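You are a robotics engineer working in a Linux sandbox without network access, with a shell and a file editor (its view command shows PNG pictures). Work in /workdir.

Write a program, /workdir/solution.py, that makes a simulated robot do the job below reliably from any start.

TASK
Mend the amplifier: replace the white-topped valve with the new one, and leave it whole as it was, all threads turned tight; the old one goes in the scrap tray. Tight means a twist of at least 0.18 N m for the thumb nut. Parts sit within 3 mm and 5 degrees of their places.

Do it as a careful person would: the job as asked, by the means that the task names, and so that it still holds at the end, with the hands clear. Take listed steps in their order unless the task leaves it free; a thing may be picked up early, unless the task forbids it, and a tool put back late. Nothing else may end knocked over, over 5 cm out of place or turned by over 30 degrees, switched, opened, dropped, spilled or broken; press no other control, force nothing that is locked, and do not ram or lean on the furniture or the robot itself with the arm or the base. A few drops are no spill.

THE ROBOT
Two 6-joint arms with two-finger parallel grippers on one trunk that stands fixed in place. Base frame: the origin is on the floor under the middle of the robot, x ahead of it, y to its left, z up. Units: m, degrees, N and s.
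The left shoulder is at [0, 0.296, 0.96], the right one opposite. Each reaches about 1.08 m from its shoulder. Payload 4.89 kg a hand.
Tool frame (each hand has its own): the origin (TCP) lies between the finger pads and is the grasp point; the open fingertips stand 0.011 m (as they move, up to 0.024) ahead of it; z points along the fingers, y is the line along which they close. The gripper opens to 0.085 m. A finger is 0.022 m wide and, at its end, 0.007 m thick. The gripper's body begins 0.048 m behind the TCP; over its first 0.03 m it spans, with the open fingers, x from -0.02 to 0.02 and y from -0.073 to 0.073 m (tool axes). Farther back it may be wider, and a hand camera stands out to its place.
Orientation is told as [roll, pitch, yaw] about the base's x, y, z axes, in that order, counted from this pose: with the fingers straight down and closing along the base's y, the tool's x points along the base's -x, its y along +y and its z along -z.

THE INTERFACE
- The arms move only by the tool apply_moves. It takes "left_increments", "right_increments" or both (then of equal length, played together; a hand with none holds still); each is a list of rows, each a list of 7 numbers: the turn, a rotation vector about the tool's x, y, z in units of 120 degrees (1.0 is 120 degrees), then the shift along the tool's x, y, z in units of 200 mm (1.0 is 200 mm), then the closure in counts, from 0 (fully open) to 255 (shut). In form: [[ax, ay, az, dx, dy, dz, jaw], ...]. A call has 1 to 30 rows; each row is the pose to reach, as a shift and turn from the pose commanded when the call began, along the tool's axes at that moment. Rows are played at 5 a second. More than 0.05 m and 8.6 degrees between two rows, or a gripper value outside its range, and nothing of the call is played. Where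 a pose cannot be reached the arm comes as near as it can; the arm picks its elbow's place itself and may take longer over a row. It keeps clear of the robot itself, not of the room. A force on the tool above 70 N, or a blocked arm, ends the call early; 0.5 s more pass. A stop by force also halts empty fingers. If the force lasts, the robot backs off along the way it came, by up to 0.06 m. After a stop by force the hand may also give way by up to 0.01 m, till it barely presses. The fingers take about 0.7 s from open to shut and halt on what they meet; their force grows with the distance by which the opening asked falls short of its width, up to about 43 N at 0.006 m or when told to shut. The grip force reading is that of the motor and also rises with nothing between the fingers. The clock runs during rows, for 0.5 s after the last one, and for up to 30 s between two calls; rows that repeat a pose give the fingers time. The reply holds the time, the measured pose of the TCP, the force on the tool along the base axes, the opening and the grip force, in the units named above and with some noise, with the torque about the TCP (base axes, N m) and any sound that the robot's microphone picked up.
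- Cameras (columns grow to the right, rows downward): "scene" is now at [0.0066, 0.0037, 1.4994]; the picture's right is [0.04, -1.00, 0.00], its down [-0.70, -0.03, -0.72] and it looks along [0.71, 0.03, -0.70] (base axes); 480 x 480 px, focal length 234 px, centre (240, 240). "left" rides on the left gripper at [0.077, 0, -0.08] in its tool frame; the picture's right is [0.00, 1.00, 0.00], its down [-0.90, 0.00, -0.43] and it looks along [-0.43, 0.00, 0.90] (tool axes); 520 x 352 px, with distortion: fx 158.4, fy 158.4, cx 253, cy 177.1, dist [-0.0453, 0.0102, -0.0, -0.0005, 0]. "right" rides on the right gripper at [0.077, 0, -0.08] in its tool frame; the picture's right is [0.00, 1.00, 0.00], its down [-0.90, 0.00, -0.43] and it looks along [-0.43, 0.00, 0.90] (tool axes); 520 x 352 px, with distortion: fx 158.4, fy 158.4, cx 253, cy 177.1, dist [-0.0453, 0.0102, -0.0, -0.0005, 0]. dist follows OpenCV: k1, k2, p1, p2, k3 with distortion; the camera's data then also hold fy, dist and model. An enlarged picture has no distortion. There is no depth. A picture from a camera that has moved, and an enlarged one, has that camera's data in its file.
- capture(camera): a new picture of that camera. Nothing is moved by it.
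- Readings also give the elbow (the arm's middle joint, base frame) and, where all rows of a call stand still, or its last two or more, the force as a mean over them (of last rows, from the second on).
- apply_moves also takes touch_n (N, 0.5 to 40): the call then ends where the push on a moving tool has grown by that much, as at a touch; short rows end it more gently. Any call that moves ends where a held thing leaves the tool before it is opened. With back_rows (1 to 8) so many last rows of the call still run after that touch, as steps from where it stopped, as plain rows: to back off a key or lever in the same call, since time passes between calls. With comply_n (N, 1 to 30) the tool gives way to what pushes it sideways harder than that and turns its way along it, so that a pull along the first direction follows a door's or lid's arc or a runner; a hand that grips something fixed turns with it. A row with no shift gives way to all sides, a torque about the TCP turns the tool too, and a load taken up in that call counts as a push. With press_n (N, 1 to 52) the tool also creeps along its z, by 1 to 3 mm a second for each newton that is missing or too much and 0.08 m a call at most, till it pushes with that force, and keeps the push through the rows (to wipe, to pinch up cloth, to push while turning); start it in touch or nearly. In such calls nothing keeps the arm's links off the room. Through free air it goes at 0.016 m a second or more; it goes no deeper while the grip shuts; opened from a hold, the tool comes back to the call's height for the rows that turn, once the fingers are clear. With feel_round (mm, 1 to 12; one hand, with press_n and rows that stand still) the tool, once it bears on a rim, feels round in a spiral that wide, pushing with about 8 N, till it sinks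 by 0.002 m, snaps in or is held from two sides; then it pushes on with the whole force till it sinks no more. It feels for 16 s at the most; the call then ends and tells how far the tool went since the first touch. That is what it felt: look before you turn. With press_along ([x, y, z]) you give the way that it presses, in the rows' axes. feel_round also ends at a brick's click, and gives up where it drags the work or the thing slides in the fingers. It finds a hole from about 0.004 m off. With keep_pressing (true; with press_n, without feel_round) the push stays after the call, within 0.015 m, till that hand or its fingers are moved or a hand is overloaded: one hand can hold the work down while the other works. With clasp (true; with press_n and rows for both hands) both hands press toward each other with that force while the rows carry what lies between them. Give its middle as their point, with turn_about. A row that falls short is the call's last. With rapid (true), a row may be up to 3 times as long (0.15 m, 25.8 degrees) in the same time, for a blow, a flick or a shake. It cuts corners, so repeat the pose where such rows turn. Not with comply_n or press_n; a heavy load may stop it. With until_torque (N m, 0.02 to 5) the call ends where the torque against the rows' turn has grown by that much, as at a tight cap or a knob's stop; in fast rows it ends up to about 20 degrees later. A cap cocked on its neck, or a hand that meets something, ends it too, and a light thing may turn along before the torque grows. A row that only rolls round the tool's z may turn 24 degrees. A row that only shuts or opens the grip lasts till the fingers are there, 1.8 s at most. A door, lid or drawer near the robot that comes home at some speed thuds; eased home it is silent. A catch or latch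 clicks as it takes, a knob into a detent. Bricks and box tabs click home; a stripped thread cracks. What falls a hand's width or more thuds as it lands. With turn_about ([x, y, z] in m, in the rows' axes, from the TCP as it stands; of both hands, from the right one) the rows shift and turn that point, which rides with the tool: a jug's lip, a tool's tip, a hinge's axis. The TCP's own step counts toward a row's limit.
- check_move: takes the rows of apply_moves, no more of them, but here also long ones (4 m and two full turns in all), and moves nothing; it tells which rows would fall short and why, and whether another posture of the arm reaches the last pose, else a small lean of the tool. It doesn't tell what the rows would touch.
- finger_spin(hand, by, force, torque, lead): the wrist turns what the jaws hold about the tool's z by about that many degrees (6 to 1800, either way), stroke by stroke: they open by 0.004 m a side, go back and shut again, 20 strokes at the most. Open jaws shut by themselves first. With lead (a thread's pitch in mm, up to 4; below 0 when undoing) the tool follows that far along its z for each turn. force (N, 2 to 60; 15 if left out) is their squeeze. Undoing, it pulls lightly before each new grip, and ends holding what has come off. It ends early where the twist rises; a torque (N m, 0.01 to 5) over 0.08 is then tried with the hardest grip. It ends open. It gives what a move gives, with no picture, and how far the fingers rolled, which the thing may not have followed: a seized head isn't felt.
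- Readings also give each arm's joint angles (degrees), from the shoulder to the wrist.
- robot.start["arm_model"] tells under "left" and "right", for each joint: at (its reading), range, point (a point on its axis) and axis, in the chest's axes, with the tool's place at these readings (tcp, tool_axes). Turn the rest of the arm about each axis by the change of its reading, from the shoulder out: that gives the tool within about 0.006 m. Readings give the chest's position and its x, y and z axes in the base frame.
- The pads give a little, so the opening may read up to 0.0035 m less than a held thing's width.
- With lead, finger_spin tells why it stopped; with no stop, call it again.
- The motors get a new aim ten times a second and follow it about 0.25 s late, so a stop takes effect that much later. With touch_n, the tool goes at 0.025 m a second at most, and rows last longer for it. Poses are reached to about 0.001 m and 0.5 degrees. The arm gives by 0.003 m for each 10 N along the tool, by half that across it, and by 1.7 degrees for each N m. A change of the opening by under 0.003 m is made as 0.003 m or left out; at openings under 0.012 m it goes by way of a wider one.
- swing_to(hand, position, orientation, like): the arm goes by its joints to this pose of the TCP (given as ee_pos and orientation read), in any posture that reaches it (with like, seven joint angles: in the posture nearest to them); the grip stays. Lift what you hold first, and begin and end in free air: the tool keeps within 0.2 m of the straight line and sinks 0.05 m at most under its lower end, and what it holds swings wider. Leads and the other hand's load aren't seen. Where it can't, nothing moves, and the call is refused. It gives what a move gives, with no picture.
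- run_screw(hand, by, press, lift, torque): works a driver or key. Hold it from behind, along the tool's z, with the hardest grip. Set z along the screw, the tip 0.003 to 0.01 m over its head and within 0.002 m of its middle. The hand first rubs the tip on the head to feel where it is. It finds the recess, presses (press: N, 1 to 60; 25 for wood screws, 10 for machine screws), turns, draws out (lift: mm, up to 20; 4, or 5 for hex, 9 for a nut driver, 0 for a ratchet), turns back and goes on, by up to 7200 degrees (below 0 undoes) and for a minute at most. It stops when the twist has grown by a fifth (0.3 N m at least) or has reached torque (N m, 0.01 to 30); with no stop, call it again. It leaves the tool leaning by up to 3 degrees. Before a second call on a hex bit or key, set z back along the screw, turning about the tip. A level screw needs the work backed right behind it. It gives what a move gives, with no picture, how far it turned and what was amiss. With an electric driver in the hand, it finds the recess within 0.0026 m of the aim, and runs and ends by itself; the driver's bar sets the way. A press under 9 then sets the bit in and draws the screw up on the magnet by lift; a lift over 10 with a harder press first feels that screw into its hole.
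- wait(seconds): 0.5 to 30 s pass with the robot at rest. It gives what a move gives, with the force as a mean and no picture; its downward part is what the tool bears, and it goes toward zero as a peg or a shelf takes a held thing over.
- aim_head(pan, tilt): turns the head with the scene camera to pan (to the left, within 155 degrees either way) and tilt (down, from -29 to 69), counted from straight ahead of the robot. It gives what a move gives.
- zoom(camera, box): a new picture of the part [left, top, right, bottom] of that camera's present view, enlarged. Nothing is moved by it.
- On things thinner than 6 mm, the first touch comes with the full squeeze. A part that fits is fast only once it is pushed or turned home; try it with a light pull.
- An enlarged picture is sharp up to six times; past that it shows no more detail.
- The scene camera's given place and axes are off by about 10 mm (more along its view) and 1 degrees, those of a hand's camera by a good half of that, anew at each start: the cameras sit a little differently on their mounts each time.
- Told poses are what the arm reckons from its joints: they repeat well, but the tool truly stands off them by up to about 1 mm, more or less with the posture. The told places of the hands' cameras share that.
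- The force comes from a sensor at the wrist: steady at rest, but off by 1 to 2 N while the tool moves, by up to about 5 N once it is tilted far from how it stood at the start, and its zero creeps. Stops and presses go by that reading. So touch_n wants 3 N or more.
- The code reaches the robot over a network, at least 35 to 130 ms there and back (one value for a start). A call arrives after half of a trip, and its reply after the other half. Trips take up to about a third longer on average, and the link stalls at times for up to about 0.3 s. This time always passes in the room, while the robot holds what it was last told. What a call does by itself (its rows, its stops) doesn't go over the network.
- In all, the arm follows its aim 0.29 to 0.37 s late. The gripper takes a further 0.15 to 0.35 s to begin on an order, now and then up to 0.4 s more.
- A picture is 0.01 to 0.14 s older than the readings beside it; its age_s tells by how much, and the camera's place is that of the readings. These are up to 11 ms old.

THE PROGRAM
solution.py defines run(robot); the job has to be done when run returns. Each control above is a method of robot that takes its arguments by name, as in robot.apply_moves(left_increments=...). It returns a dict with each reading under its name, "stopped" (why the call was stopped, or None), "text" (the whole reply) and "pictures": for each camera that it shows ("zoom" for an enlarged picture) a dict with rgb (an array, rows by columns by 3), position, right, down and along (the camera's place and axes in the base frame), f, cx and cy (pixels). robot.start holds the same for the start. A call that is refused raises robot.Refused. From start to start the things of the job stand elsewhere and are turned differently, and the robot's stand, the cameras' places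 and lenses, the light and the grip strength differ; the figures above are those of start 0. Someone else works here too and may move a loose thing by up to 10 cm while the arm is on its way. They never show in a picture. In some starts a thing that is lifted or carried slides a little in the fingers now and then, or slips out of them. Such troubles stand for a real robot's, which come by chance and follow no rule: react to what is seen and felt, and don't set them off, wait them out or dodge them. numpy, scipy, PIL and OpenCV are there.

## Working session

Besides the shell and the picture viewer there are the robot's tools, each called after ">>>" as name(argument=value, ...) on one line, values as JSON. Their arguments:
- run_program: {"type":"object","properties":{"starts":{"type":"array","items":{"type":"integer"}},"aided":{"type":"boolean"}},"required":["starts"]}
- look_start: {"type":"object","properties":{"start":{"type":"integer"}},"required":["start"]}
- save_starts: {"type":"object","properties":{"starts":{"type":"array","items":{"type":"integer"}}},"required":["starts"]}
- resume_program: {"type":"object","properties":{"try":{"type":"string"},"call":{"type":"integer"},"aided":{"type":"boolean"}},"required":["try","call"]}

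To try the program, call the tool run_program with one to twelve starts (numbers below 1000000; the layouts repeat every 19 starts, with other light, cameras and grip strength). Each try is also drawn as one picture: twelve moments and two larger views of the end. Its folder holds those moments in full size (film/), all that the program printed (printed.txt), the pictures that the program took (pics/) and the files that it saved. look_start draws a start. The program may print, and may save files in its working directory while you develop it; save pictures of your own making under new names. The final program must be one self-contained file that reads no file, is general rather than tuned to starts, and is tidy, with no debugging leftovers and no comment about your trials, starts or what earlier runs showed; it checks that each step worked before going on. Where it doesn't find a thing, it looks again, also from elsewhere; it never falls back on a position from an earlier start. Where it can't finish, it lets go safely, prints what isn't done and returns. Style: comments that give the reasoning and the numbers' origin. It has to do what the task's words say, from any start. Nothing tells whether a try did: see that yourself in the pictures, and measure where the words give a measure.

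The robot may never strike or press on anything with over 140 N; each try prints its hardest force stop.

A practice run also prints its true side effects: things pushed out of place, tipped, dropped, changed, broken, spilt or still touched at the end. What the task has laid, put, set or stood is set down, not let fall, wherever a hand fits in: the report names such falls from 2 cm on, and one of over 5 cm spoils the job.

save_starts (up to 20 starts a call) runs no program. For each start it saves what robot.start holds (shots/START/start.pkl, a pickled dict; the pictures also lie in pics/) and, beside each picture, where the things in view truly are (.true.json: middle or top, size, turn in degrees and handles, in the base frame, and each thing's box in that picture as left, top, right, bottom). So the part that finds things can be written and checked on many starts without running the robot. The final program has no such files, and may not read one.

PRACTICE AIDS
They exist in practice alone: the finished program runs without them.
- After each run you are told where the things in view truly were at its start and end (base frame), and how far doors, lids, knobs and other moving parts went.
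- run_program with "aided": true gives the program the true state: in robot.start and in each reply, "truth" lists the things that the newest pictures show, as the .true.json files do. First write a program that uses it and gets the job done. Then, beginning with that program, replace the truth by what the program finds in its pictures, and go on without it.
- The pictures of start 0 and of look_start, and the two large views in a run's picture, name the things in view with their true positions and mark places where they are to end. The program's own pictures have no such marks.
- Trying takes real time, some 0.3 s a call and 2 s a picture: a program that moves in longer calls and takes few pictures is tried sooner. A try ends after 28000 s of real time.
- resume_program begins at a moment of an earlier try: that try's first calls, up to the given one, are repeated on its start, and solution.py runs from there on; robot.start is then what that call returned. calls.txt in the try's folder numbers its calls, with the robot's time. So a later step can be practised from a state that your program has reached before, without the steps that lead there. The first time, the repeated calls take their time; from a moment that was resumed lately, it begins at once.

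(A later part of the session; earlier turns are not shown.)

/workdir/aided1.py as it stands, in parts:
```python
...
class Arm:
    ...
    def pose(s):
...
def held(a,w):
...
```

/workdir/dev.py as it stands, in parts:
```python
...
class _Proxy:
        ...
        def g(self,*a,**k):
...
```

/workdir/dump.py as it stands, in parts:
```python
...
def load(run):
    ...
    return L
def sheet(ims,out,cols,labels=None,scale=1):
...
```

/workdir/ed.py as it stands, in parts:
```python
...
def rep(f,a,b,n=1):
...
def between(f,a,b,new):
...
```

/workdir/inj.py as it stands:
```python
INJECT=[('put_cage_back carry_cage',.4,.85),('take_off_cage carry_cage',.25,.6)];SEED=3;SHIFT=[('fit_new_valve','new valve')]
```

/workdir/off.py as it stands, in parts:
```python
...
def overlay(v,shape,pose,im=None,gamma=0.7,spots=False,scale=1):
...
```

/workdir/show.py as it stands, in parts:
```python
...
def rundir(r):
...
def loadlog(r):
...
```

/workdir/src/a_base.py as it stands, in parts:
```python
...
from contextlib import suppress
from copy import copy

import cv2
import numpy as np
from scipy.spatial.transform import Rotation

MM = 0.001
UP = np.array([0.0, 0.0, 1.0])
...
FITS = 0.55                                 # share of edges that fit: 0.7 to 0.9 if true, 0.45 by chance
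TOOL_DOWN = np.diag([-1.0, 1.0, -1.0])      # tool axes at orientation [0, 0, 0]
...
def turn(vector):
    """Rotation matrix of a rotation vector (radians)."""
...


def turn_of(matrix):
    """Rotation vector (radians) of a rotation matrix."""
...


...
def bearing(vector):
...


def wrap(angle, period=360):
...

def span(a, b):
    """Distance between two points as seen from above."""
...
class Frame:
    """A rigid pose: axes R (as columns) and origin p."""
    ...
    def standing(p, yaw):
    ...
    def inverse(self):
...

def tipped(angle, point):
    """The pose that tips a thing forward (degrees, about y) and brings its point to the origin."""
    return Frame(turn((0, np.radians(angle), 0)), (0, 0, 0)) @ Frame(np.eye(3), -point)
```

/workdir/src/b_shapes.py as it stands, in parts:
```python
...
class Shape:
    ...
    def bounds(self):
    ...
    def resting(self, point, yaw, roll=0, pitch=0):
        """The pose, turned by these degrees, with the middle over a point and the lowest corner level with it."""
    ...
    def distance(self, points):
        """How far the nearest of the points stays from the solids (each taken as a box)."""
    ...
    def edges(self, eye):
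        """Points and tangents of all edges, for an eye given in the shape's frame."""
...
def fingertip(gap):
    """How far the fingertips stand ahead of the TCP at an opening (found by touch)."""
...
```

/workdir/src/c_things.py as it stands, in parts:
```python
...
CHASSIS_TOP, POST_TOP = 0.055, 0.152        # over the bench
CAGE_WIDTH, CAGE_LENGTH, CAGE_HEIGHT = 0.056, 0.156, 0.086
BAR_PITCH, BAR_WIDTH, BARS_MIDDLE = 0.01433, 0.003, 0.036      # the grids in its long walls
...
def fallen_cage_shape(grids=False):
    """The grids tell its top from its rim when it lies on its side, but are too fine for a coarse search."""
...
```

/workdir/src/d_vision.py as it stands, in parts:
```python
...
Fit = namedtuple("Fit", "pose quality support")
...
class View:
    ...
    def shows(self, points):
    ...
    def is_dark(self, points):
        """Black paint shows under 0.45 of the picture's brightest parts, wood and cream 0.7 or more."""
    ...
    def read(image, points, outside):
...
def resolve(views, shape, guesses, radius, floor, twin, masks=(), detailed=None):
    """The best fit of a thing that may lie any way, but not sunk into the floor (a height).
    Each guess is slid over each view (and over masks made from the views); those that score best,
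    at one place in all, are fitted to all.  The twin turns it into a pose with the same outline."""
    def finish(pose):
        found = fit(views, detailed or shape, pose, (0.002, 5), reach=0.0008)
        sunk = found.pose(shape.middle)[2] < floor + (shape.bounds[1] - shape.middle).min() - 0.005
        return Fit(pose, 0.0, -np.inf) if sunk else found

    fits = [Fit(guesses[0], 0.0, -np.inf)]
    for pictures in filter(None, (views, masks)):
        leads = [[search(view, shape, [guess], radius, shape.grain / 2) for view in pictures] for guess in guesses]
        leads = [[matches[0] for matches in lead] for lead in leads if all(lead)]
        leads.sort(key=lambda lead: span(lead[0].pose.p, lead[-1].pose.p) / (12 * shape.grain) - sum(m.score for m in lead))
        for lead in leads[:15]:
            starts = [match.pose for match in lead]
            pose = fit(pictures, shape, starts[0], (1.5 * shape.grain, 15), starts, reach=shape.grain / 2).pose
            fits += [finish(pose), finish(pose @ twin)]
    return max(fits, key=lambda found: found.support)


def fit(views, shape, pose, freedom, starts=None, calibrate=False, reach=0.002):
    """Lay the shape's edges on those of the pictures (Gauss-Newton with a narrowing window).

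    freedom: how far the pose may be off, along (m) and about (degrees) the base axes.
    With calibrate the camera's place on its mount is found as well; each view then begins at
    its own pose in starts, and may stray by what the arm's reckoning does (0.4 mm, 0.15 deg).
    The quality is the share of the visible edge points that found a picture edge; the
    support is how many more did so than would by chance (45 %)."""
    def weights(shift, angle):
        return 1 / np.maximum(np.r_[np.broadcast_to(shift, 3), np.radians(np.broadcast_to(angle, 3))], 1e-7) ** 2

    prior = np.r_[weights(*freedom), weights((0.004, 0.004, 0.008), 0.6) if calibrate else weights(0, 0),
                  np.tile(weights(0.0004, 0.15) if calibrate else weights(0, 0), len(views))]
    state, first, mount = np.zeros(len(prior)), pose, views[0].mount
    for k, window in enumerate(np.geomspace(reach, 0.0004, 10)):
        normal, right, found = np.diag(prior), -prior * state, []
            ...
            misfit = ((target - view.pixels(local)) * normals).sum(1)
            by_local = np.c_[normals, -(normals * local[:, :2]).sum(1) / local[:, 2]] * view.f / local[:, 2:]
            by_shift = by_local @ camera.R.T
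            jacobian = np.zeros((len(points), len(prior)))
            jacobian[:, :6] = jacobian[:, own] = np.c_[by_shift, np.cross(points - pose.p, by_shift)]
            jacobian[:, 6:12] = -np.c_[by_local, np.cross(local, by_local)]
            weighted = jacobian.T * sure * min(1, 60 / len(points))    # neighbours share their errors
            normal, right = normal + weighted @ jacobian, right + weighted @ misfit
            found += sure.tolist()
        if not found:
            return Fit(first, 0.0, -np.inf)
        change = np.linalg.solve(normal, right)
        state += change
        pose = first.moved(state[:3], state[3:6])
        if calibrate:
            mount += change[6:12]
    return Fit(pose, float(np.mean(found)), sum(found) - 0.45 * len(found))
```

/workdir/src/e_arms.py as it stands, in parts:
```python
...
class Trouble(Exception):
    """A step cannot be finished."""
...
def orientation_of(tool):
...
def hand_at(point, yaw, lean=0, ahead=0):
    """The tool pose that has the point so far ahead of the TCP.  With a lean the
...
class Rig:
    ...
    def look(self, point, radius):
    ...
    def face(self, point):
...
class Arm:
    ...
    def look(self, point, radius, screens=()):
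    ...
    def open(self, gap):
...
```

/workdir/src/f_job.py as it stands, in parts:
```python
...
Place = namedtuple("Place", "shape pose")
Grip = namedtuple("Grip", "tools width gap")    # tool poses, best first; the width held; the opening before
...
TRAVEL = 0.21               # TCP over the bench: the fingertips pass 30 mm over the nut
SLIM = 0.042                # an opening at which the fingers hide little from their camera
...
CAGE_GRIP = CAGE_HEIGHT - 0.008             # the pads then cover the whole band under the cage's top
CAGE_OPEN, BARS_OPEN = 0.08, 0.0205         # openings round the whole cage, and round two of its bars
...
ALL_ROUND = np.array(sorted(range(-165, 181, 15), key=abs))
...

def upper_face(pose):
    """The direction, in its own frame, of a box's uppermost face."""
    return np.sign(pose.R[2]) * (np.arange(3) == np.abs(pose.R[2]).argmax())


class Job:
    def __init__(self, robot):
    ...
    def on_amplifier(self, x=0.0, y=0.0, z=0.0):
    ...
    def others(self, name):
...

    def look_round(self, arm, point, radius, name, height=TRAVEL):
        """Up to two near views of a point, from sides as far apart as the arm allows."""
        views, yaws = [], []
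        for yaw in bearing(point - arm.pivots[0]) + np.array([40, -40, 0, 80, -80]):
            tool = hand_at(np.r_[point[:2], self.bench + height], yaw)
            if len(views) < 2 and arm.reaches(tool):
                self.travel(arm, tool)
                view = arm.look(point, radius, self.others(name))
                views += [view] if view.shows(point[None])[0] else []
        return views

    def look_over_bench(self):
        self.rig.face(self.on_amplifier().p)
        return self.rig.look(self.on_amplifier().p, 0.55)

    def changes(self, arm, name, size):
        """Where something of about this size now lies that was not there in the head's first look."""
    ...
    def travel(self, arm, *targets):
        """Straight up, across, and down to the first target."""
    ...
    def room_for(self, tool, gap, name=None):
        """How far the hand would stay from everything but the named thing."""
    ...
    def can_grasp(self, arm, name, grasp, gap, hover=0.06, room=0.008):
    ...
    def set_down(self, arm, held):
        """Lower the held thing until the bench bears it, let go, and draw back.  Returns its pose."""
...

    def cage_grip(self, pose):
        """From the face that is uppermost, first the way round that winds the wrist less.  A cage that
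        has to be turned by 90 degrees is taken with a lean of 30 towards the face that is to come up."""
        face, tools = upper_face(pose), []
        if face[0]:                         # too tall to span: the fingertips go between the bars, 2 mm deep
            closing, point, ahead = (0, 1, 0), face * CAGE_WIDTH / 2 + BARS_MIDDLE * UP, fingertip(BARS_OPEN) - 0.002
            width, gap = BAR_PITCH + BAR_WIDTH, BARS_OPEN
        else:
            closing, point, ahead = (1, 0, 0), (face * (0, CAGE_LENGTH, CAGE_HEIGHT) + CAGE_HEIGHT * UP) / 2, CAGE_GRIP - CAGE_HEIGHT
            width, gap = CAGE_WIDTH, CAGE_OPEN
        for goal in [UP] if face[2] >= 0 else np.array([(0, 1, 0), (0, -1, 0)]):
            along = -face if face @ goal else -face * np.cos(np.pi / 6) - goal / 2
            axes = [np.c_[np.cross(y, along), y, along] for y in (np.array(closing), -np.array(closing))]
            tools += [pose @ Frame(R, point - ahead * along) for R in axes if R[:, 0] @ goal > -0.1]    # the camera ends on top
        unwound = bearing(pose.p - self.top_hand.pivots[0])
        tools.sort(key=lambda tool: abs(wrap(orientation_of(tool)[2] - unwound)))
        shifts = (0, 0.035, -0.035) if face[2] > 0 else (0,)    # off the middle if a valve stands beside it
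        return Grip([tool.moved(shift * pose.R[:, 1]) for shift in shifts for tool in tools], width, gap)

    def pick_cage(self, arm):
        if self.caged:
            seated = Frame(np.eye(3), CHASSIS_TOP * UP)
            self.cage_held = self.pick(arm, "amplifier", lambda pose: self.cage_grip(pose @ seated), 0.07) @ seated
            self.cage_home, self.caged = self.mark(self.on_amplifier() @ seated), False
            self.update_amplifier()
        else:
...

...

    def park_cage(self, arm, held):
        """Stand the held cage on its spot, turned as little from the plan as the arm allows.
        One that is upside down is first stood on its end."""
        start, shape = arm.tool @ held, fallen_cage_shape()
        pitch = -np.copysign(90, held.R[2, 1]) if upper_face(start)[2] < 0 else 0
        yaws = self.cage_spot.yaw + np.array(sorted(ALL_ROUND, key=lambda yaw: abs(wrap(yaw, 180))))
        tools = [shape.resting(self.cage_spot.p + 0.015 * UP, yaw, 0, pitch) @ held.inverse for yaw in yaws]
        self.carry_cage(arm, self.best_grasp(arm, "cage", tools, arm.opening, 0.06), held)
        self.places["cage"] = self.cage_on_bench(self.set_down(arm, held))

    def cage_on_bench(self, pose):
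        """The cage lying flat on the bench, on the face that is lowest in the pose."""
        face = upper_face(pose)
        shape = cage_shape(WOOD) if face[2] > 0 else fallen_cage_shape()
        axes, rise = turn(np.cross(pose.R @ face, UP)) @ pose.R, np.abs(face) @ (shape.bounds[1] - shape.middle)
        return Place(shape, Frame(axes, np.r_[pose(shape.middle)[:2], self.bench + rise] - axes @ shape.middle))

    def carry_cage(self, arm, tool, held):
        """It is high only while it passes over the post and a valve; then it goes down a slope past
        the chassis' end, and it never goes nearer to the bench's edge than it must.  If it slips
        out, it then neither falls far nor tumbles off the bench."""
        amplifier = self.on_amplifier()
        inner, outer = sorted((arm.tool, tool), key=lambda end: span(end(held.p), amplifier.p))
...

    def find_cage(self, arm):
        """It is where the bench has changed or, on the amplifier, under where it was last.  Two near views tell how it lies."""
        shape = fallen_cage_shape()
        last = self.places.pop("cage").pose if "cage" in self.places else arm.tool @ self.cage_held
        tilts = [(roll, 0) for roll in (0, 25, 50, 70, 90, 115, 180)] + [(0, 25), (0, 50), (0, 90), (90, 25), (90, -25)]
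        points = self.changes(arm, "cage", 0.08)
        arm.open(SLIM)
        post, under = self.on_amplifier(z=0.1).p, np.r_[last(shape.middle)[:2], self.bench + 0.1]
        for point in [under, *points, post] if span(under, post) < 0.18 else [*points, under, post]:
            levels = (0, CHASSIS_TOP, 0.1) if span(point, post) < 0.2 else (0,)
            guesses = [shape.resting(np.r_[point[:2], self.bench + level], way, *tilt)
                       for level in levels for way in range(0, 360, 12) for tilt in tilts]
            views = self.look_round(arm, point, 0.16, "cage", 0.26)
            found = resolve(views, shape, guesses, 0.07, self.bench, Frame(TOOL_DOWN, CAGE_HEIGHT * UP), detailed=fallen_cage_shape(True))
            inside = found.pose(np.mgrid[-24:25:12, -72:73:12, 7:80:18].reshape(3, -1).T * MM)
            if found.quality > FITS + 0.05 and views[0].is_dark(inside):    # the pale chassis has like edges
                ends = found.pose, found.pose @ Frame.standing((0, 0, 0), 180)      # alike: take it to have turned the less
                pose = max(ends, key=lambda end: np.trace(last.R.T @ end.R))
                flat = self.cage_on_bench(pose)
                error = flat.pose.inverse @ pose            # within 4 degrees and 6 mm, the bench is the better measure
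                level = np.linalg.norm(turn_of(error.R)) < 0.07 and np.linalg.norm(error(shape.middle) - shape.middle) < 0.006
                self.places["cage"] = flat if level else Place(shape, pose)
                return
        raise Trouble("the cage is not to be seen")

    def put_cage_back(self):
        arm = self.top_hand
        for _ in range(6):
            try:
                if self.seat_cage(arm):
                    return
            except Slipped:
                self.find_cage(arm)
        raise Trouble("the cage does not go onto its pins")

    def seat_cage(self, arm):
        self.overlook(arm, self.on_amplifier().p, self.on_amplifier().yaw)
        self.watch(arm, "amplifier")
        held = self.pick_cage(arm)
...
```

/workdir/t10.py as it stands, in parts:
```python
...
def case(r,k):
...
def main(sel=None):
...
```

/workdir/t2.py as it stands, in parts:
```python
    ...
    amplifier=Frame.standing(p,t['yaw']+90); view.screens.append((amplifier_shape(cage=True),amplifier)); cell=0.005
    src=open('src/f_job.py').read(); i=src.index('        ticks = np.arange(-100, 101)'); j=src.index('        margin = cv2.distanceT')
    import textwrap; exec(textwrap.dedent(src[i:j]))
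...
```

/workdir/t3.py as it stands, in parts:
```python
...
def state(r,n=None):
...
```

```bash
cd /workdir && kill -- -$(cat /tmp/bash_jobs.1000/c9d63489a226/pid) 2>/dev/null; cat > p1.py <<'E'
from ed import *
rep('d_vision.py','''            fits += [finish(pose), finish(pose @ twin)]
    return max(fits, key=lambda found: found.support)
''','''            fits += [finish(pose), finish(pose @ twin)]
    for _ in range(3 * bool(views)):        # a fit may have only the top right: rock it about that
        best = max(fits, key=lambda found: found.support).pose
        top = Frame(best.R, best(shape.middle + upper_face(best) * (shape.bounds[1] - shape.middle)))
        fits += [finish(top @ Frame(turn(rock), (0, 0, 0)) @ top.inverse @ best) for rock in 0.14 * np.r_[np.eye(3), -np.eye(3)]]
    return max(fits, key=lambda found: found.support)
''')
rep('f_job.py','''def upper_face(pose):
    """The direction, in its own frame, of a box's uppermost face."""
    return np.sign(pose.R[2]) * (np.arange(3) == np.abs(pose.R[2]).argmax())


''','')
rep('a_base.py','''def tipped(angle, point):''','''def upper_face(pose):
    """The direction, in its own frame, of a box's uppermost face."""
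    return np.sign(pose.R[2]) * (np.arange(3) == np.abs(pose.R[2]).argmax())


def tipped(angle, point):''')
E
python3 p1.py; cat > t11.py <<'E'
exec(open('/workdir/t10.py').read())
def attempt(views,point,A):
    shape=fallen_cage_shape(); bench=.85
    tilts = [(roll, 0) for roll in (0, 25, 50, 70, 90, 115, 180)] + [(0, 25), (0, 50), (0, 90), (90, 25), (90, -25)]
    near=span(point,A.p)<0.2
    if near and span(point,A.p)>0.05: point=(point+A.p)/2
    levels = (0, CHASSIS_TOP, 0.1) if near else (0,)
    guesses = [shape.resting(np.r_[point[:2], bench + level], way, *tilt) for level in levels for way in range(0, 360, 12) for tilt in tilts]
    if near:
        guesses+=[shape.resting(np.r_[point[:2], bench + level], A.yaw+way, *tilt) for level in np.arange(0.025,0.14,0.015) for way in range(-20,21,10) for tilt in((0,0),(12,0),(-12,0),(0,12),(0,-12))]
    return resolve(views, shape, guesses, .07, bench, Frame(TOOL_DOWN, CAGE_HEIGHT * UP), detailed=fallen_cage_shape(True))
main(sys.argv[1:])
E
time J=2 python3 t11.py
```

```text
036_start28 116 true [-176 -216 43] tilt 180 | q 0.76 sup 325 err 8 tilt 173  16s
039_start28 35 true [-57 -301 78] tilt 90 | q 0.63 sup 192 err 229 tilt 146  16s
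041_start25 115 true [-80 -219 28] tilt 90 | q 0.79 sup 444 err 2 tilt 89  16s
041_start26 115 true [0 -0 98] tilt 0 | q 0.73 sup 365 err 6 tilt 8  37s
041_start26 229 true [189 -186 43] tilt 0 | q 0.82 sup 482 err 1 tilt 0  16s
041_start28 116 true [-58 -292 28] tilt 90 | q 0.85 sup 416 err 1 tilt 91  16s
041_start28 220 true [-58 -292 28] tilt 90 | q 0.85 sup 414 err 1 tilt 90  15s
042_start29 116 true [-0 -0 98] tilt 0 | q 0.82 sup 321 err 10 tilt 14  37s
042_start29 131 true [-0 -0 98] tilt 0 | q 0.79 sup 424 err 2 tilt 3  36s
043_start31 209 true [55 -283 43] tilt 0 | q 0.82 sup 480 err 1 tilt 0  13s
043_start34 209 true [70 -259 38] tilt 90 | q 0.79 sup 433 err 1 tilt 90  12s
045_start59 116 true [0 -1 98] tilt 0 | q 0.77 sup 393 err 3 tilt 2  34s
045_start60 227 true [82 -106 93] tilt 17 | q 0.47 sup 21 err 68 tilt 170  14s
045_start60 232 true [82 -106 93] tilt 17 | q 0.82 sup 326 err 0 tilt 17  45s
045_start62 226 true [-95 -287 37] tilt 90 | q 0.81 sup 475 err 2 tilt 89  11s
045_start64 226 true [82 -57 96] tilt 15 | q 0.66 sup 256 err 27 tilt 14  37s
046_start53 113 true [1 -3 111] tilt 6 | q 0.78 sup 265 err 1 tilt 6  35s
046_start54 113 true [-80 -184 35] tilt 79 | q 0.82 sup 467 err 1 tilt 79  13s
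046_start78 113 true [-0 -9 110] tilt 8 | q 0.73 sup 222 err 24 tilt 102  40s
046_start79 113 true [237 -155 33] tilt 88 | q 0.81 sup 395 err 6 tilt 78  12s
046_start79 165 true [237 -155 33] tilt 88 | q 0.83 sup 368 err 1 tilt 88  13s
046_start80 113 true [15 -194 72] tilt 25 | q 0.84 sup 501 err 1 tilt 25  15s
046_start81 113 true [-4 18 108] tilt 14 | q 0.81 sup 176 err 2 tilt 14  41s
046_start83 113 true [247 -201 43] tilt 180 | q 0.82 sup 383 err 1 tilt 179  12s
046_start83 253 true [220 -152 32] tilt 87 | q 0.85 sup 387 err 1 tilt 88  12s
real	5m16.187s
user	9m25.309s
sys	0m0.996s
```

```bash
cd /workdir && cat > t12.py <<'E'
exec(open('/workdir/t10.py').read())
ims=[];lab=[]
for c in (('042_start29',116),('046_start79',113),('046_start78',113)):
    views,point,A,t=case(*c); L=loadlog(c[0]); e=L[c[1]]
    det=fallen_cage_shape(True)
    if c[0]=='042_start29': true=A@Frame(np.eye(3),(0,0,.055))
    elif c[0]=='046_start79': true=Frame(L[165]['R'],L[165]['p'])
    else: true=None
    P=[Frame(e['R'],e['p'])]
    if true is not None: P.append(true)
    else:
        best=[]
        for roll in(-8,0,8):
            for pitch in(-8,0,8):
                R=Rotation.from_euler('yxz',(roll,pitch,t['yaw']+90),degrees=True).as_matrix()
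                best.append(fit(views,det,Frame(R,np.array(t['centre'])-R@(0,0,.043)),(.002,5),reach=.0008))
        print([(round(f.support),round(f.quality,2),round(f.pose.tilt)) for f in best])
        P.append(max(best,key=lambda f:f.quality).pose)
    for p in P:
        f=fit(views,det,p,(0.002,5),reach=0.0008); print(c,round(f.pose.tilt),f.quality,f.support)
        for v in views: ims.append(overlay(v,det,f.pose)); lab.append(f'{c[0]} {f.pose.tilt:.0f}')
sheet(ims,'/workdir/v/a.png',4,lab,0.95)
E
python3 t12.py
```

```text
('042_start29', 116) 14 0.8073847819783814 252.67104085871557
('042_start29', 116) 1 0.792961509016822 285.6869370110129
('046_start79', 113) 78 0.8140588485845398 394.63979186564126
('046_start79', 113) 88 0.825578919587207 368.06734119546286
[(-22, 0.4, 11), (-12, 0.42, 7), (62, 0.56, 10), (193, 0.61, 6), (273, 0.68, 2), (402, 0.78, 8), (176, 0.6, 7), (211, 0.63, 3), (240, 0.65, 9)]
('046_start78', 113) 173 0.5303667552545865 79.88455472305901
('046_start78', 113) 8 0.7812142397336758 398.11951615987834
```

View /workdir/v/a.png

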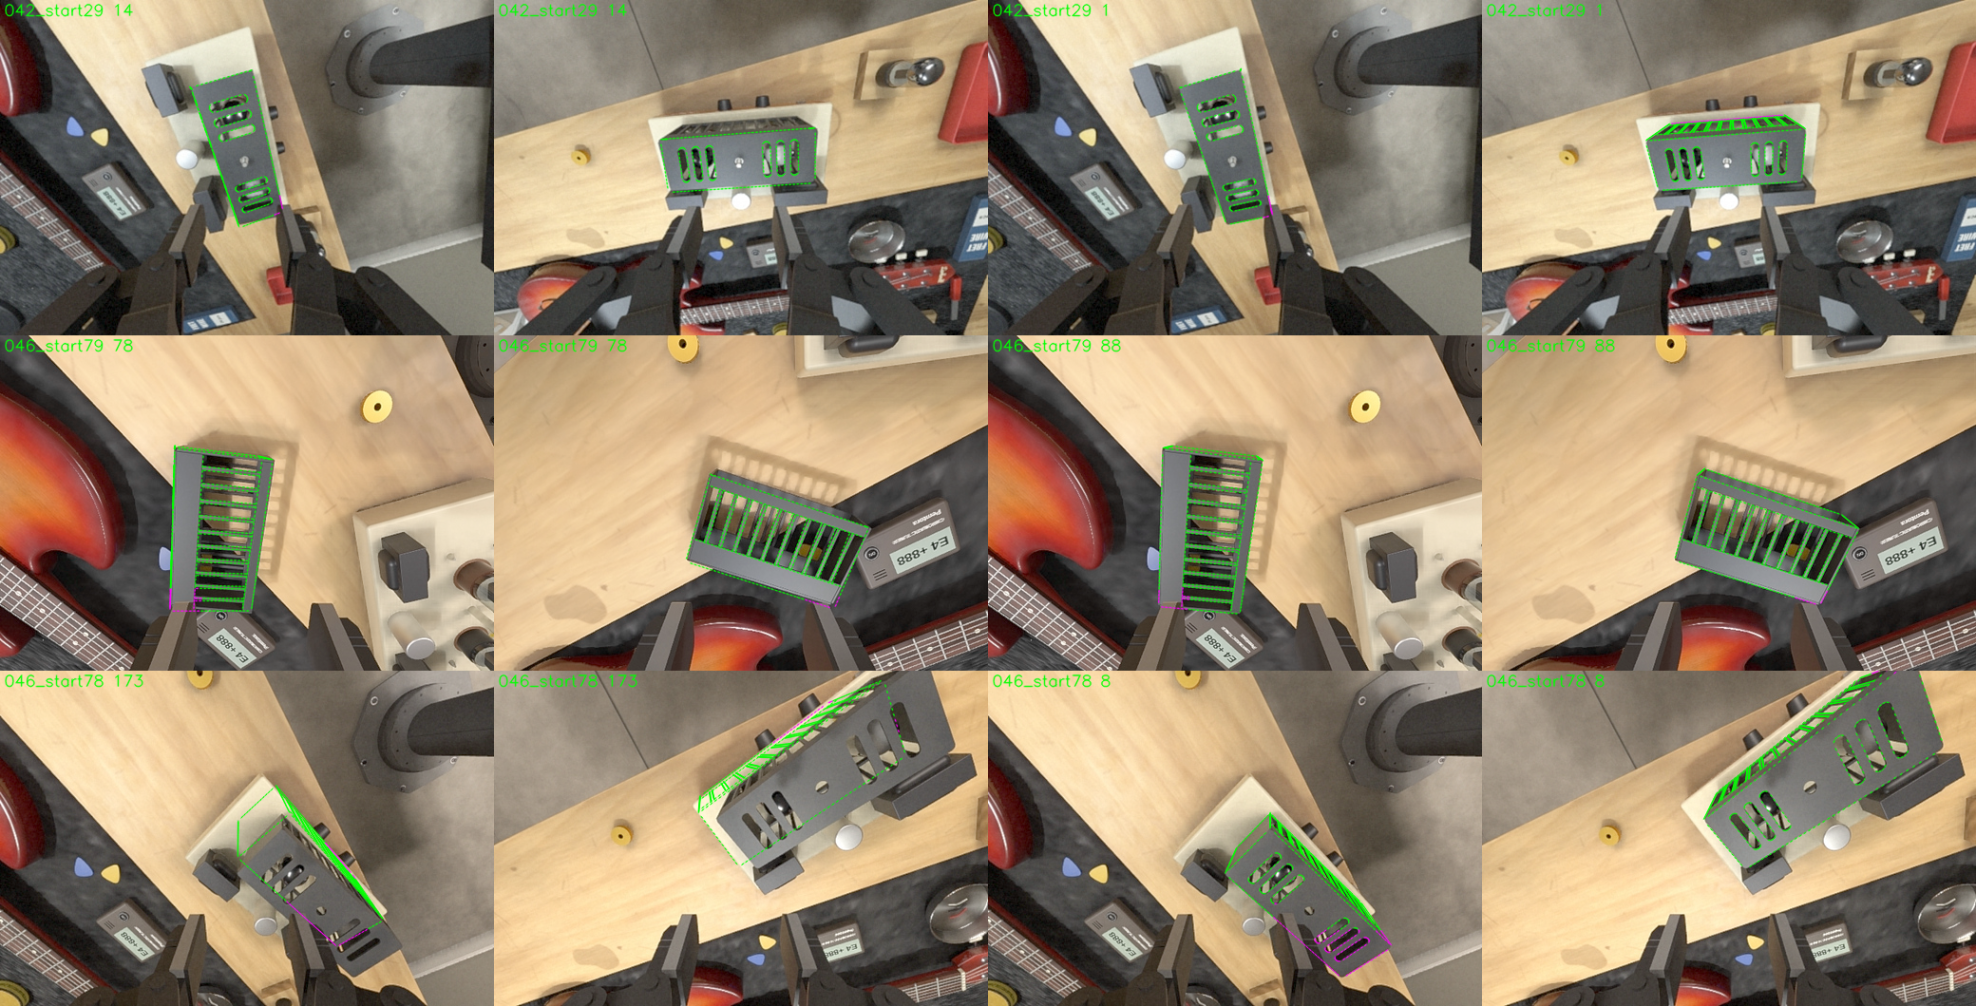

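```bash
cd /workdir && cat > p1.py <<'E'
from ed import *
rep('d_vision.py','''            found += sure.tolist()
        if not found:
            return Fit(first, 0.0, -np.inf)
''','''            found.append((sure, target / scale))
        if not found:
            return Fit(first, 0.0, -np.inf)
''')
rep('d_vision.py','''    return Fit(pose, float(np.mean(found)), sum(found) - 0.45 * len(found))''',
'''    sure = np.concatenate([sure for sure, _ in found])
    share = np.concatenate([1 / (cdist(at, at) < 0.6 * shape.pitch * MM).sum(1) for _, at in found])
    return Fit(pose, float(share @ sure / share.sum()), float(share @ (sure - 0.45)))''')
rep('d_vision.py','''    support is how many more did so than would by chance (45 %)."""''','''    support is how many more did so than would by chance (45 %).  Points that crowd onto
    one place of a picture, as on a wall seen edge on, count as one."""''')
rep('a_base.py','from scipy.spatial.transform','from scipy.spatial.distance import cdist\nfrom scipy.spatial.transform')
E
python3 p1.py; python3 t12.py;  time J=2 python3 t11.py
```

```text
('042_start29', 116) 14 0.7878965921890134 137.7302848930002
('042_start29', 116) 1 0.8189581265464686 188.37823990733986
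('046_start79', 113) 78 0.8084867209696728 293.05173868705486
('046_start79', 113) 88 0.8284727779913944 339.567605972041
[(-14, 0.41, 11), (-5, 0.44, 7), (33, 0.54, 10), (19, 0.49, 6), (80, 0.59, 2), (186, 0.79, 8), (13, 0.47, 7), (35, 0.51, 3), (81, 0.58, 9)]
('046_start78', 113) 173 0.49233070541411694 14.025326105035688
('046_start78', 113) 8 0.7931849496200837 185.7992670091017
036_start28 116 true [-176 -216 43] tilt 180 | q 0.82 sup 127 err 1 tilt 180  12s
039_start28 35 true [-57 -301 78] tilt 90 | q 0.45 sup -1 err 228 tilt 166  13s
041_start25 115 true [-80 -219 28] tilt 90 | q 0.80 sup 328 err 2 tilt 89  16s
041_start26 115 true [0 -0 98] tilt 0 | q 0.82 sup 194 err 1 tilt 1  29s
041_start26 229 true [189 -186 43] tilt 0 | q 0.84 sup 223 err 1 tilt 0  13s
041_start28 116 true [-58 -292 28] tilt 90 | q 0.85 sup 390 err 2 tilt 90  14s
041_start28 220 true [-58 -292 28] tilt 90 | q 0.85 sup 387 err 2 tilt 90  14s
042_start29 116 true [-0 -0 98] tilt 0 | q 0.82 sup 189 err 1 tilt 1  28s
042_start29 131 true [-0 -0 98] tilt 0 | q 0.82 sup 190 err 1 tilt 1  29s
043_start31 209 true [55 -283 43] tilt 0 | q 0.84 sup 239 err 1 tilt 0  13s
043_start34 209 true [70 -259 38] tilt 90 | q 0.80 sup 324 err 1 tilt 90  12s
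045_start59 116 true [0 -1 98] tilt 0 | q 0.79 sup 180 err 3 tilt 0  31s
045_start60 227 true [82 -106 93] tilt 17 | q 0.42 sup -5 err 68 tilt 172  12s
045_start60 232 true [82 -106 93] tilt 17 | q 0.82 sup 270 err 0 tilt 17  44s
045_start62 226 true [-95 -287 37] tilt 90 | q 0.82 sup 362 err 2 tilt 89  12s
045_start64 226 true [82 -57 96] tilt 15 | q 0.64 sup 164 err 27 tilt 14  36s
046_start53 113 true [1 -3 111] tilt 6 | q 0.80 sup 147 err 1 tilt 6  35s
046_start54 113 true [-80 -184 35] tilt 79 | q 0.83 sup 374 err 1 tilt 79  12s
046_start78 113 true [-0 -9 110] tilt 8 | q 0.62 sup 46 err 37 tilt 90  35s
046_start79 113 true [237 -155 33] tilt 88 | q 0.83 sup 341 err 1 tilt 88  12s
046_start79 165 true [237 -155 33] tilt 88 | q 0.83 sup 341 err 1 tilt 88  11s
046_start80 113 true [15 -194 72] tilt 25 | q 0.85 sup 196 err 1 tilt 25  11s
046_start81 113 true [-4 18 108] tilt 14 | q 0.82 sup 129 err 2 tilt 14  34s
046_start83 113 true [247 -201 43] tilt 180 | q 0.83 sup 171 err 2 tilt 179  10s
046_start83 253 true [220 -152 32] tilt 87 | q 0.85 sup 366 err 1 tilt 88  11s
real	4m16.246s
user	8m23.859s
sys	0m0.470s
```

```bash
cd /workdir && cat > t13.py <<'E'
exec(open('/workdir/t3.py').read().split("if __name__")[0])
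for r in ('046_start80','046_start79','046_start83'):
    S=pickle.load(open(rundir(r)+'/state.pkl','rb')); job=state(r,max(S)); arm=job.top_hand
    pose=job.places['cage'].pose; g=job.cage_grip(pose)
    print(r,list(S),arm.side,fmt(pose.p*1000,0),'face',upper_face(pose),'up',fmt(pose.R[:,2],2),'spot',fmt(job.cage_spot.p*1000,0),'amp',fmt(job.on_amplifier().p*1000,0),round(job.on_amplifier().yaw))
    for t in g.tools:
        print('   ',fmt(t.p*1000,0),fmt(orientation_of(t),0),'room',round(1000*job.room_for(t,g.gap,'cage')),[job.can_grasp(a,'cage',t,g.gap,0.07,-1) for a in (job.rig.left,job.rig.right)])
E
python3 t13.py
```

```text
046_start80 [76, 85, 92] left [761 237 883] face [-0.  0.  1.] up [0.25 -0.34 0.91] spot [849 174 851] amp [636 359 851] 41
    [781 210 954] [-2 25 -58] room 75 [False, False]
    [781 210 954] [2 -25 122] room 75 [False, False]
    [764 237 968] [-2 25 -58] room 58 [False, False]
    [764 237 968] [2 -25 122] room 58 [False, False]
    [798 184 939] [-2 25 -58] room 78 [False, False]
    [798 184 939] [2 -25 122] room 78 [False, False]
046_start79 [77, 85, 95, 105, 115, 125, 132] right [783 -267 882] face [-1.  0.  0.] up [0.67 -0.74 0.03] spot [719 -373 852] amp [660 -62 852] -24
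    [813 -303 931] [-3 -28 134] room 123 [False, False]
046_start83 [76, 85, 116, 143, 177, 186, 195] right [788 -443 879] face [-1. -0.  0.] up [0.89 0.45 0.00] spot [750 -479 851] amp [713 -182 850] -30
    [830 -421 926] [0 -30 -153] room 98 [False, False]
```

```bash
cd /workdir && cat > p1.py <<'E'
from ed import *
between('f_job.py','    def cage_grip(self, pose):','    def pick_cage','''    def cage_grip(self, pose):
        """From the face that is uppermost, first the way round that winds the wrist less.  A cage that has
        to be turned by 90 degrees is best taken with a lean of 30, from the face that is to come up."""
        face, unwound, tools = upper_face(pose), bearing(pose.p - self.top_hand.pivots[0]), []
        if face[0]:                         # too tall to span: the fingertips go between the bars
            closing, point = np.array([0, 1, 0]), face * CAGE_WIDTH / 2 + BARS_MIDDLE * UP
            width, gap = BAR_PITCH + BAR_WIDTH, BARS_OPEN
        else:
            closing, point = np.array([1, 0, 0]), (face * (0, CAGE_LENGTH, CAGE_HEIGHT) + CAGE_HEIGHT * UP) / 2
            width, gap = CAGE_WIDTH, CAGE_OPEN
        ways = [(0, 0), (0, 0.035), (0, -0.035)] if face[2] > 0 else [(30, 0), (0, 0)]  # off the middle if a valve is near
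        for lean, shift in ways + [(15, 0), (-15, 0), (-30, 0)]:
            sine, cosine, both = np.sin(np.radians(lean)), np.cos(np.radians(lean)), []
            # Between the bars, the pads' lower corners go 7 mm deep: further back the fingers are too thick.
            ahead = fingertip(gap) - (0.007 - 0.011 * abs(sine)) / cosine if face[0] else CAGE_GRIP - CAGE_HEIGHT
            for y in (closing, -closing):
                along = -cosine * face - sine * np.cross(face, y)
                both.append(pose @ Frame(np.c_[np.cross(y, along), y, along], point - ahead * along + (0, shift, 0)))
            tools += sorted(both, key=lambda tool: abs(wrap(orientation_of(tool)[2] - unwound)) + 360 * (tool.R[:, 0] @ pose.R[:, 2] < -0.7))
        return Grip(tools, width, gap)

''')
between('f_job.py','    def park_cage(self, arm, held):','    def cage_on_bench','''    def park_cage(self, arm, held):
        """Set the held cage on its spot: as near to upright as the hand's lean allows (-60 to 30 degrees
        near the bench), and turned as little from the plan as the arm allows.  One that does not
        come upright is so turned that it can be taken again from the right side."""
        shape, inside = fallen_cage_shape(), np.mgrid[-28:29:14, -78:79:13, 0:87:14].reshape(3, -1).T * MM
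        yaws = self.cage_spot.yaw + np.array(sorted(ALL_ROUND, key=lambda yaw: abs(wrap(yaw, 180))))
        for tilt in ((0, 0), (0, 90), (0, -90), (90, 0), (-90, 0), (180, 0)):
            poses = [shape.resting(self.cage_spot.p + 0.015 * UP, yaw, *tilt) for yaw in yaws]
            camera_side, _, fingers = (poses[0] @ held.inverse).R[2]
            if fingers > -0.4 or camera_side < -0.6:
                continue
            for pose in poses:
                tool, (again, *_), _, gap = pose @ held.inverse, *self.cage_grip(pose)
                room = min(other.distance(at.inverse(pose(inside))) for other, at in self.others("cage"))
                if room > 0.008 and self.can_grasp(arm, "cage", tool, arm.opening):
                    if tilt == (0, 0) or self.can_grasp(arm, "cage", again, gap):
                        self.carry_cage(arm, tool, held)
                        self.places["cage"] = self.cage_on_bench(self.set_down(arm, held))
                        return
        raise Trouble("there is no room to set the cage down")

''')
between('f_job.py','    def find_cage(self, arm):','    def put_cage_back','''    def find_cage(self, arm):
        """It is where the bench has changed or, on the amplifier, under where it was last.  Two near views tell how it lies."""
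        shape = fallen_cage_shape()
        last = self.places.pop("cage").pose if "cage" in self.places else arm.tool @ self.cage_held
        points, post, under = self.changes(arm, "cage", 0.08), self.on_amplifier().p, last(shape.middle)
        points = [under, post, *points] if span(under, post) < 0.13 else [*points, under, post]
        arm.open(SLIM)
        for _ in range(8):
            point = points.pop(0) if points else post
            found, dark = self.make_out_cage(arm, point, span(point, post) < 0.2)
            if dark and found.quality > 0.7:        # true fits reach 0.79 or more, those two bars off 0.65
                ends = found.pose, found.pose @ Frame.standing((0, 0, 0), 180)      # alike: take it to have turned the less
                pose = max(ends, key=lambda end: np.trace(last.R.T @ end.R))
                flat = self.cage_on_bench(pose)
                error = flat.pose.inverse @ pose    # within 4 degrees and 6 mm, the bench is the better measure
                level = np.linalg.norm(turn_of(error.R)) < 0.07 and np.linalg.norm(error(shape.middle) - shape.middle) < 0.006
                self.places["cage"] = flat if level else Place(shape, pose)
                return
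            if dark and found.quality > FITS and span(found.pose(shape.middle), point) > 0.02:
                points.insert(0, found.pose(shape.middle))
        raise Trouble("the cage is not to be seen")

    def make_out_cage(self, arm, point, on_top):
        """The best fit near a point, and whether it is dark there: the pale chassis has like edges.
        On top of the amplifier it mostly hangs on the post, nearly upright, at any height."""
        shape, yaw = fallen_cage_shape(), self.on_amplifier().yaw
        tilts = [(roll, 0) for roll in (0, 25, 50, 70, 90, 115, 180)] + [(0, 25), (0, 50), (0, 90), (90, 25), (90, -25)]
        ways = list(product((0, CHASSIS_TOP, 0.1) if on_top else (0,), range(0, 360, 12), tilts))
        if on_top:
            ways += product(np.arange(0.025, 0.14, 0.015), yaw + np.arange(-20, 21, 10), ((0, 0), (12, 0), (-12, 0), (0, 12), (0, -12)))
        guesses = [shape.resting(np.r_[point[:2], self.bench + level], way, *tilt) for level, way, tilt in ways]
        middle = np.r_[point[:2], self.bench + (POST_TOP + 0.005 if on_top else 0.04)]
        views = self.look_round(arm, middle, 0.16, "cage", (0.29, 0.26) if on_top else (0.26,))
        found = resolve(views, shape, guesses, 0.07, self.bench, Frame(TOOL_DOWN, CAGE_HEIGHT * UP), detailed=fallen_cage_shape(True))
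        inside = found.pose(np.mgrid[-24:25:12, -72:73:12, 7:80:18].reshape(3, -1).T * MM)
        return found, len(views) > 0 and views[0].is_dark(inside)

''')
between('f_job.py','    def look_round(','    def look_over_bench','''    def look_round(self, arm, point, radius, name, heights=(TRAVEL,)):
        """Up to two near views of a point, from sides as far apart as the arm allows."""
        views = []
        for yaw in bearing(point - arm.pivots[0]) + np.array([40, -40, 0, 80, -80]):
            tool = next(filter(arm.reaches, (hand_at(np.r_[point[:2], self.bench + z], yaw) for z in heights)), None)
            if tool and len(views) < 2:
                self.travel(arm, tool)
                view = arm.look(point, radius, self.others(name))
                views += [view] if view.shows(point[None])[0] else []
        return views

''')
rep('a_base.py','from copy import copy\n','from copy import copy\nfrom itertools import product\n')
E
python3 p1.py; python3 build.py; python3 t13.py
```

```text
1814 lines
unused [] []
046_start80 [76, 85, 92] left [761 237 883] face [-0.  0.  1.] up [0.25 -0.34 0.91] spot [849 174 851] amp [636 359 851] 41
    [781 210 954] [-2 25 -58] room 75 [False, False]
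    [781 210 954] [2 -25 122] room 75 [False, False]
    [764 237 968] [-2 25 -58] room 58 [False, False]
    [764 237 968] [2 -25 122] room 58 [False, False]
    [798 184 939] [-2 25 -58] room 78 [False, False]
    [798 184 939] [2 -25 122] room 78 [False, False]
    [782 209 953] [-2 10 -57] room 76 [True, False]
    [780 212 955] [2 -40 122] room 75 [False, False]
    [780 212 955] [-2 40 -58] room 75 [False, False]
    [782 209 953] [2 -10 123] room 76 [True, False]
    [779 213 956] [-3 55 -59] room 77 [False, False]
    [783 207 953] [2 5 123] room 79 [True, False]
046_start79 [77, 85, 95, 105, 115, 125, 132] right [783 -267 882] face [-1.  0.  0.] up [0.67 -0.74 0.03] spot [719 -373 852] amp [660 -62 852] -24
    [813 -303 932] [-3 -28 134] room 123 [False, False]
    [797 -286 931] [3 -32 -49] room 19 [False, True]
    [805 -294 929] [-3 2 132] room 120 [False, True]
    [805 -294 929] [3 -2 -48] room 64 [False, True]
    [808 -298 931] [-3 -13 133] room 122 [False, True]
    [801 -290 931] [3 -17 -48] room 34 [False, True]
    [801 -290 931] [-3 17 132] room 100 [False, True]
    [808 -298 931] [3 13 -47] room 100 [False, True]
    [797 -286 931] [-3 32 131] room 57 [False, True]
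    [813 -303 932] [3 28 -46] room 123 [False, False]
046_start83 [76, 85, 116, 143, 177, 186, 195] right [788 -443 879] face [-1. -0.  0.] up [0.89 0.45 0.00] spot [750 -479 851] amp [713 -182 850] -30
    [830 -421 926] [0 -30 -153] room 98 [False, False]
    [810 -431 926] [-0 -30 27] room 79 [False, True]
    [820 -426 924] [0 0 -153] room 83 [False, True]
    [820 -426 924] [-0 -0 27] room 83 [False, True]
    [824 -424 926] [0 -15 -153] room 90 [False, False]
    [815 -429 926] [-0 -15 27] room 80 [False, True]
    [815 -429 926] [0 15 -153] room 80 [False, True]
    [824 -424 926] [-0 15 27] room 90 [False, False]
    [810 -431 926] [0 30 -153] room 80 [False, True]
    [830 -421 926] [-0 30 27] room 98 [False, False]
```

```bash
cd /workdir && cat exb.py; grep -c . runs/046_start69/calls.txt; sed -n 83,87p runs/046_start69/calls.txt | cut -c1-150
```

```text
def _run(robot):
    import os
    run_,n=RES
    job=_load(robot,'/workdir/runs/'+run_,n)
112
83 164.5 s apply_moves
84 166.1 s apply_moves
85 167.7 s apply_moves
86 170.9 s apply_moves
87 171.0 s zoom
```

```bash
cd /workdir && python3 build.py inj.py dev.py
```

```text
1919 lines
```

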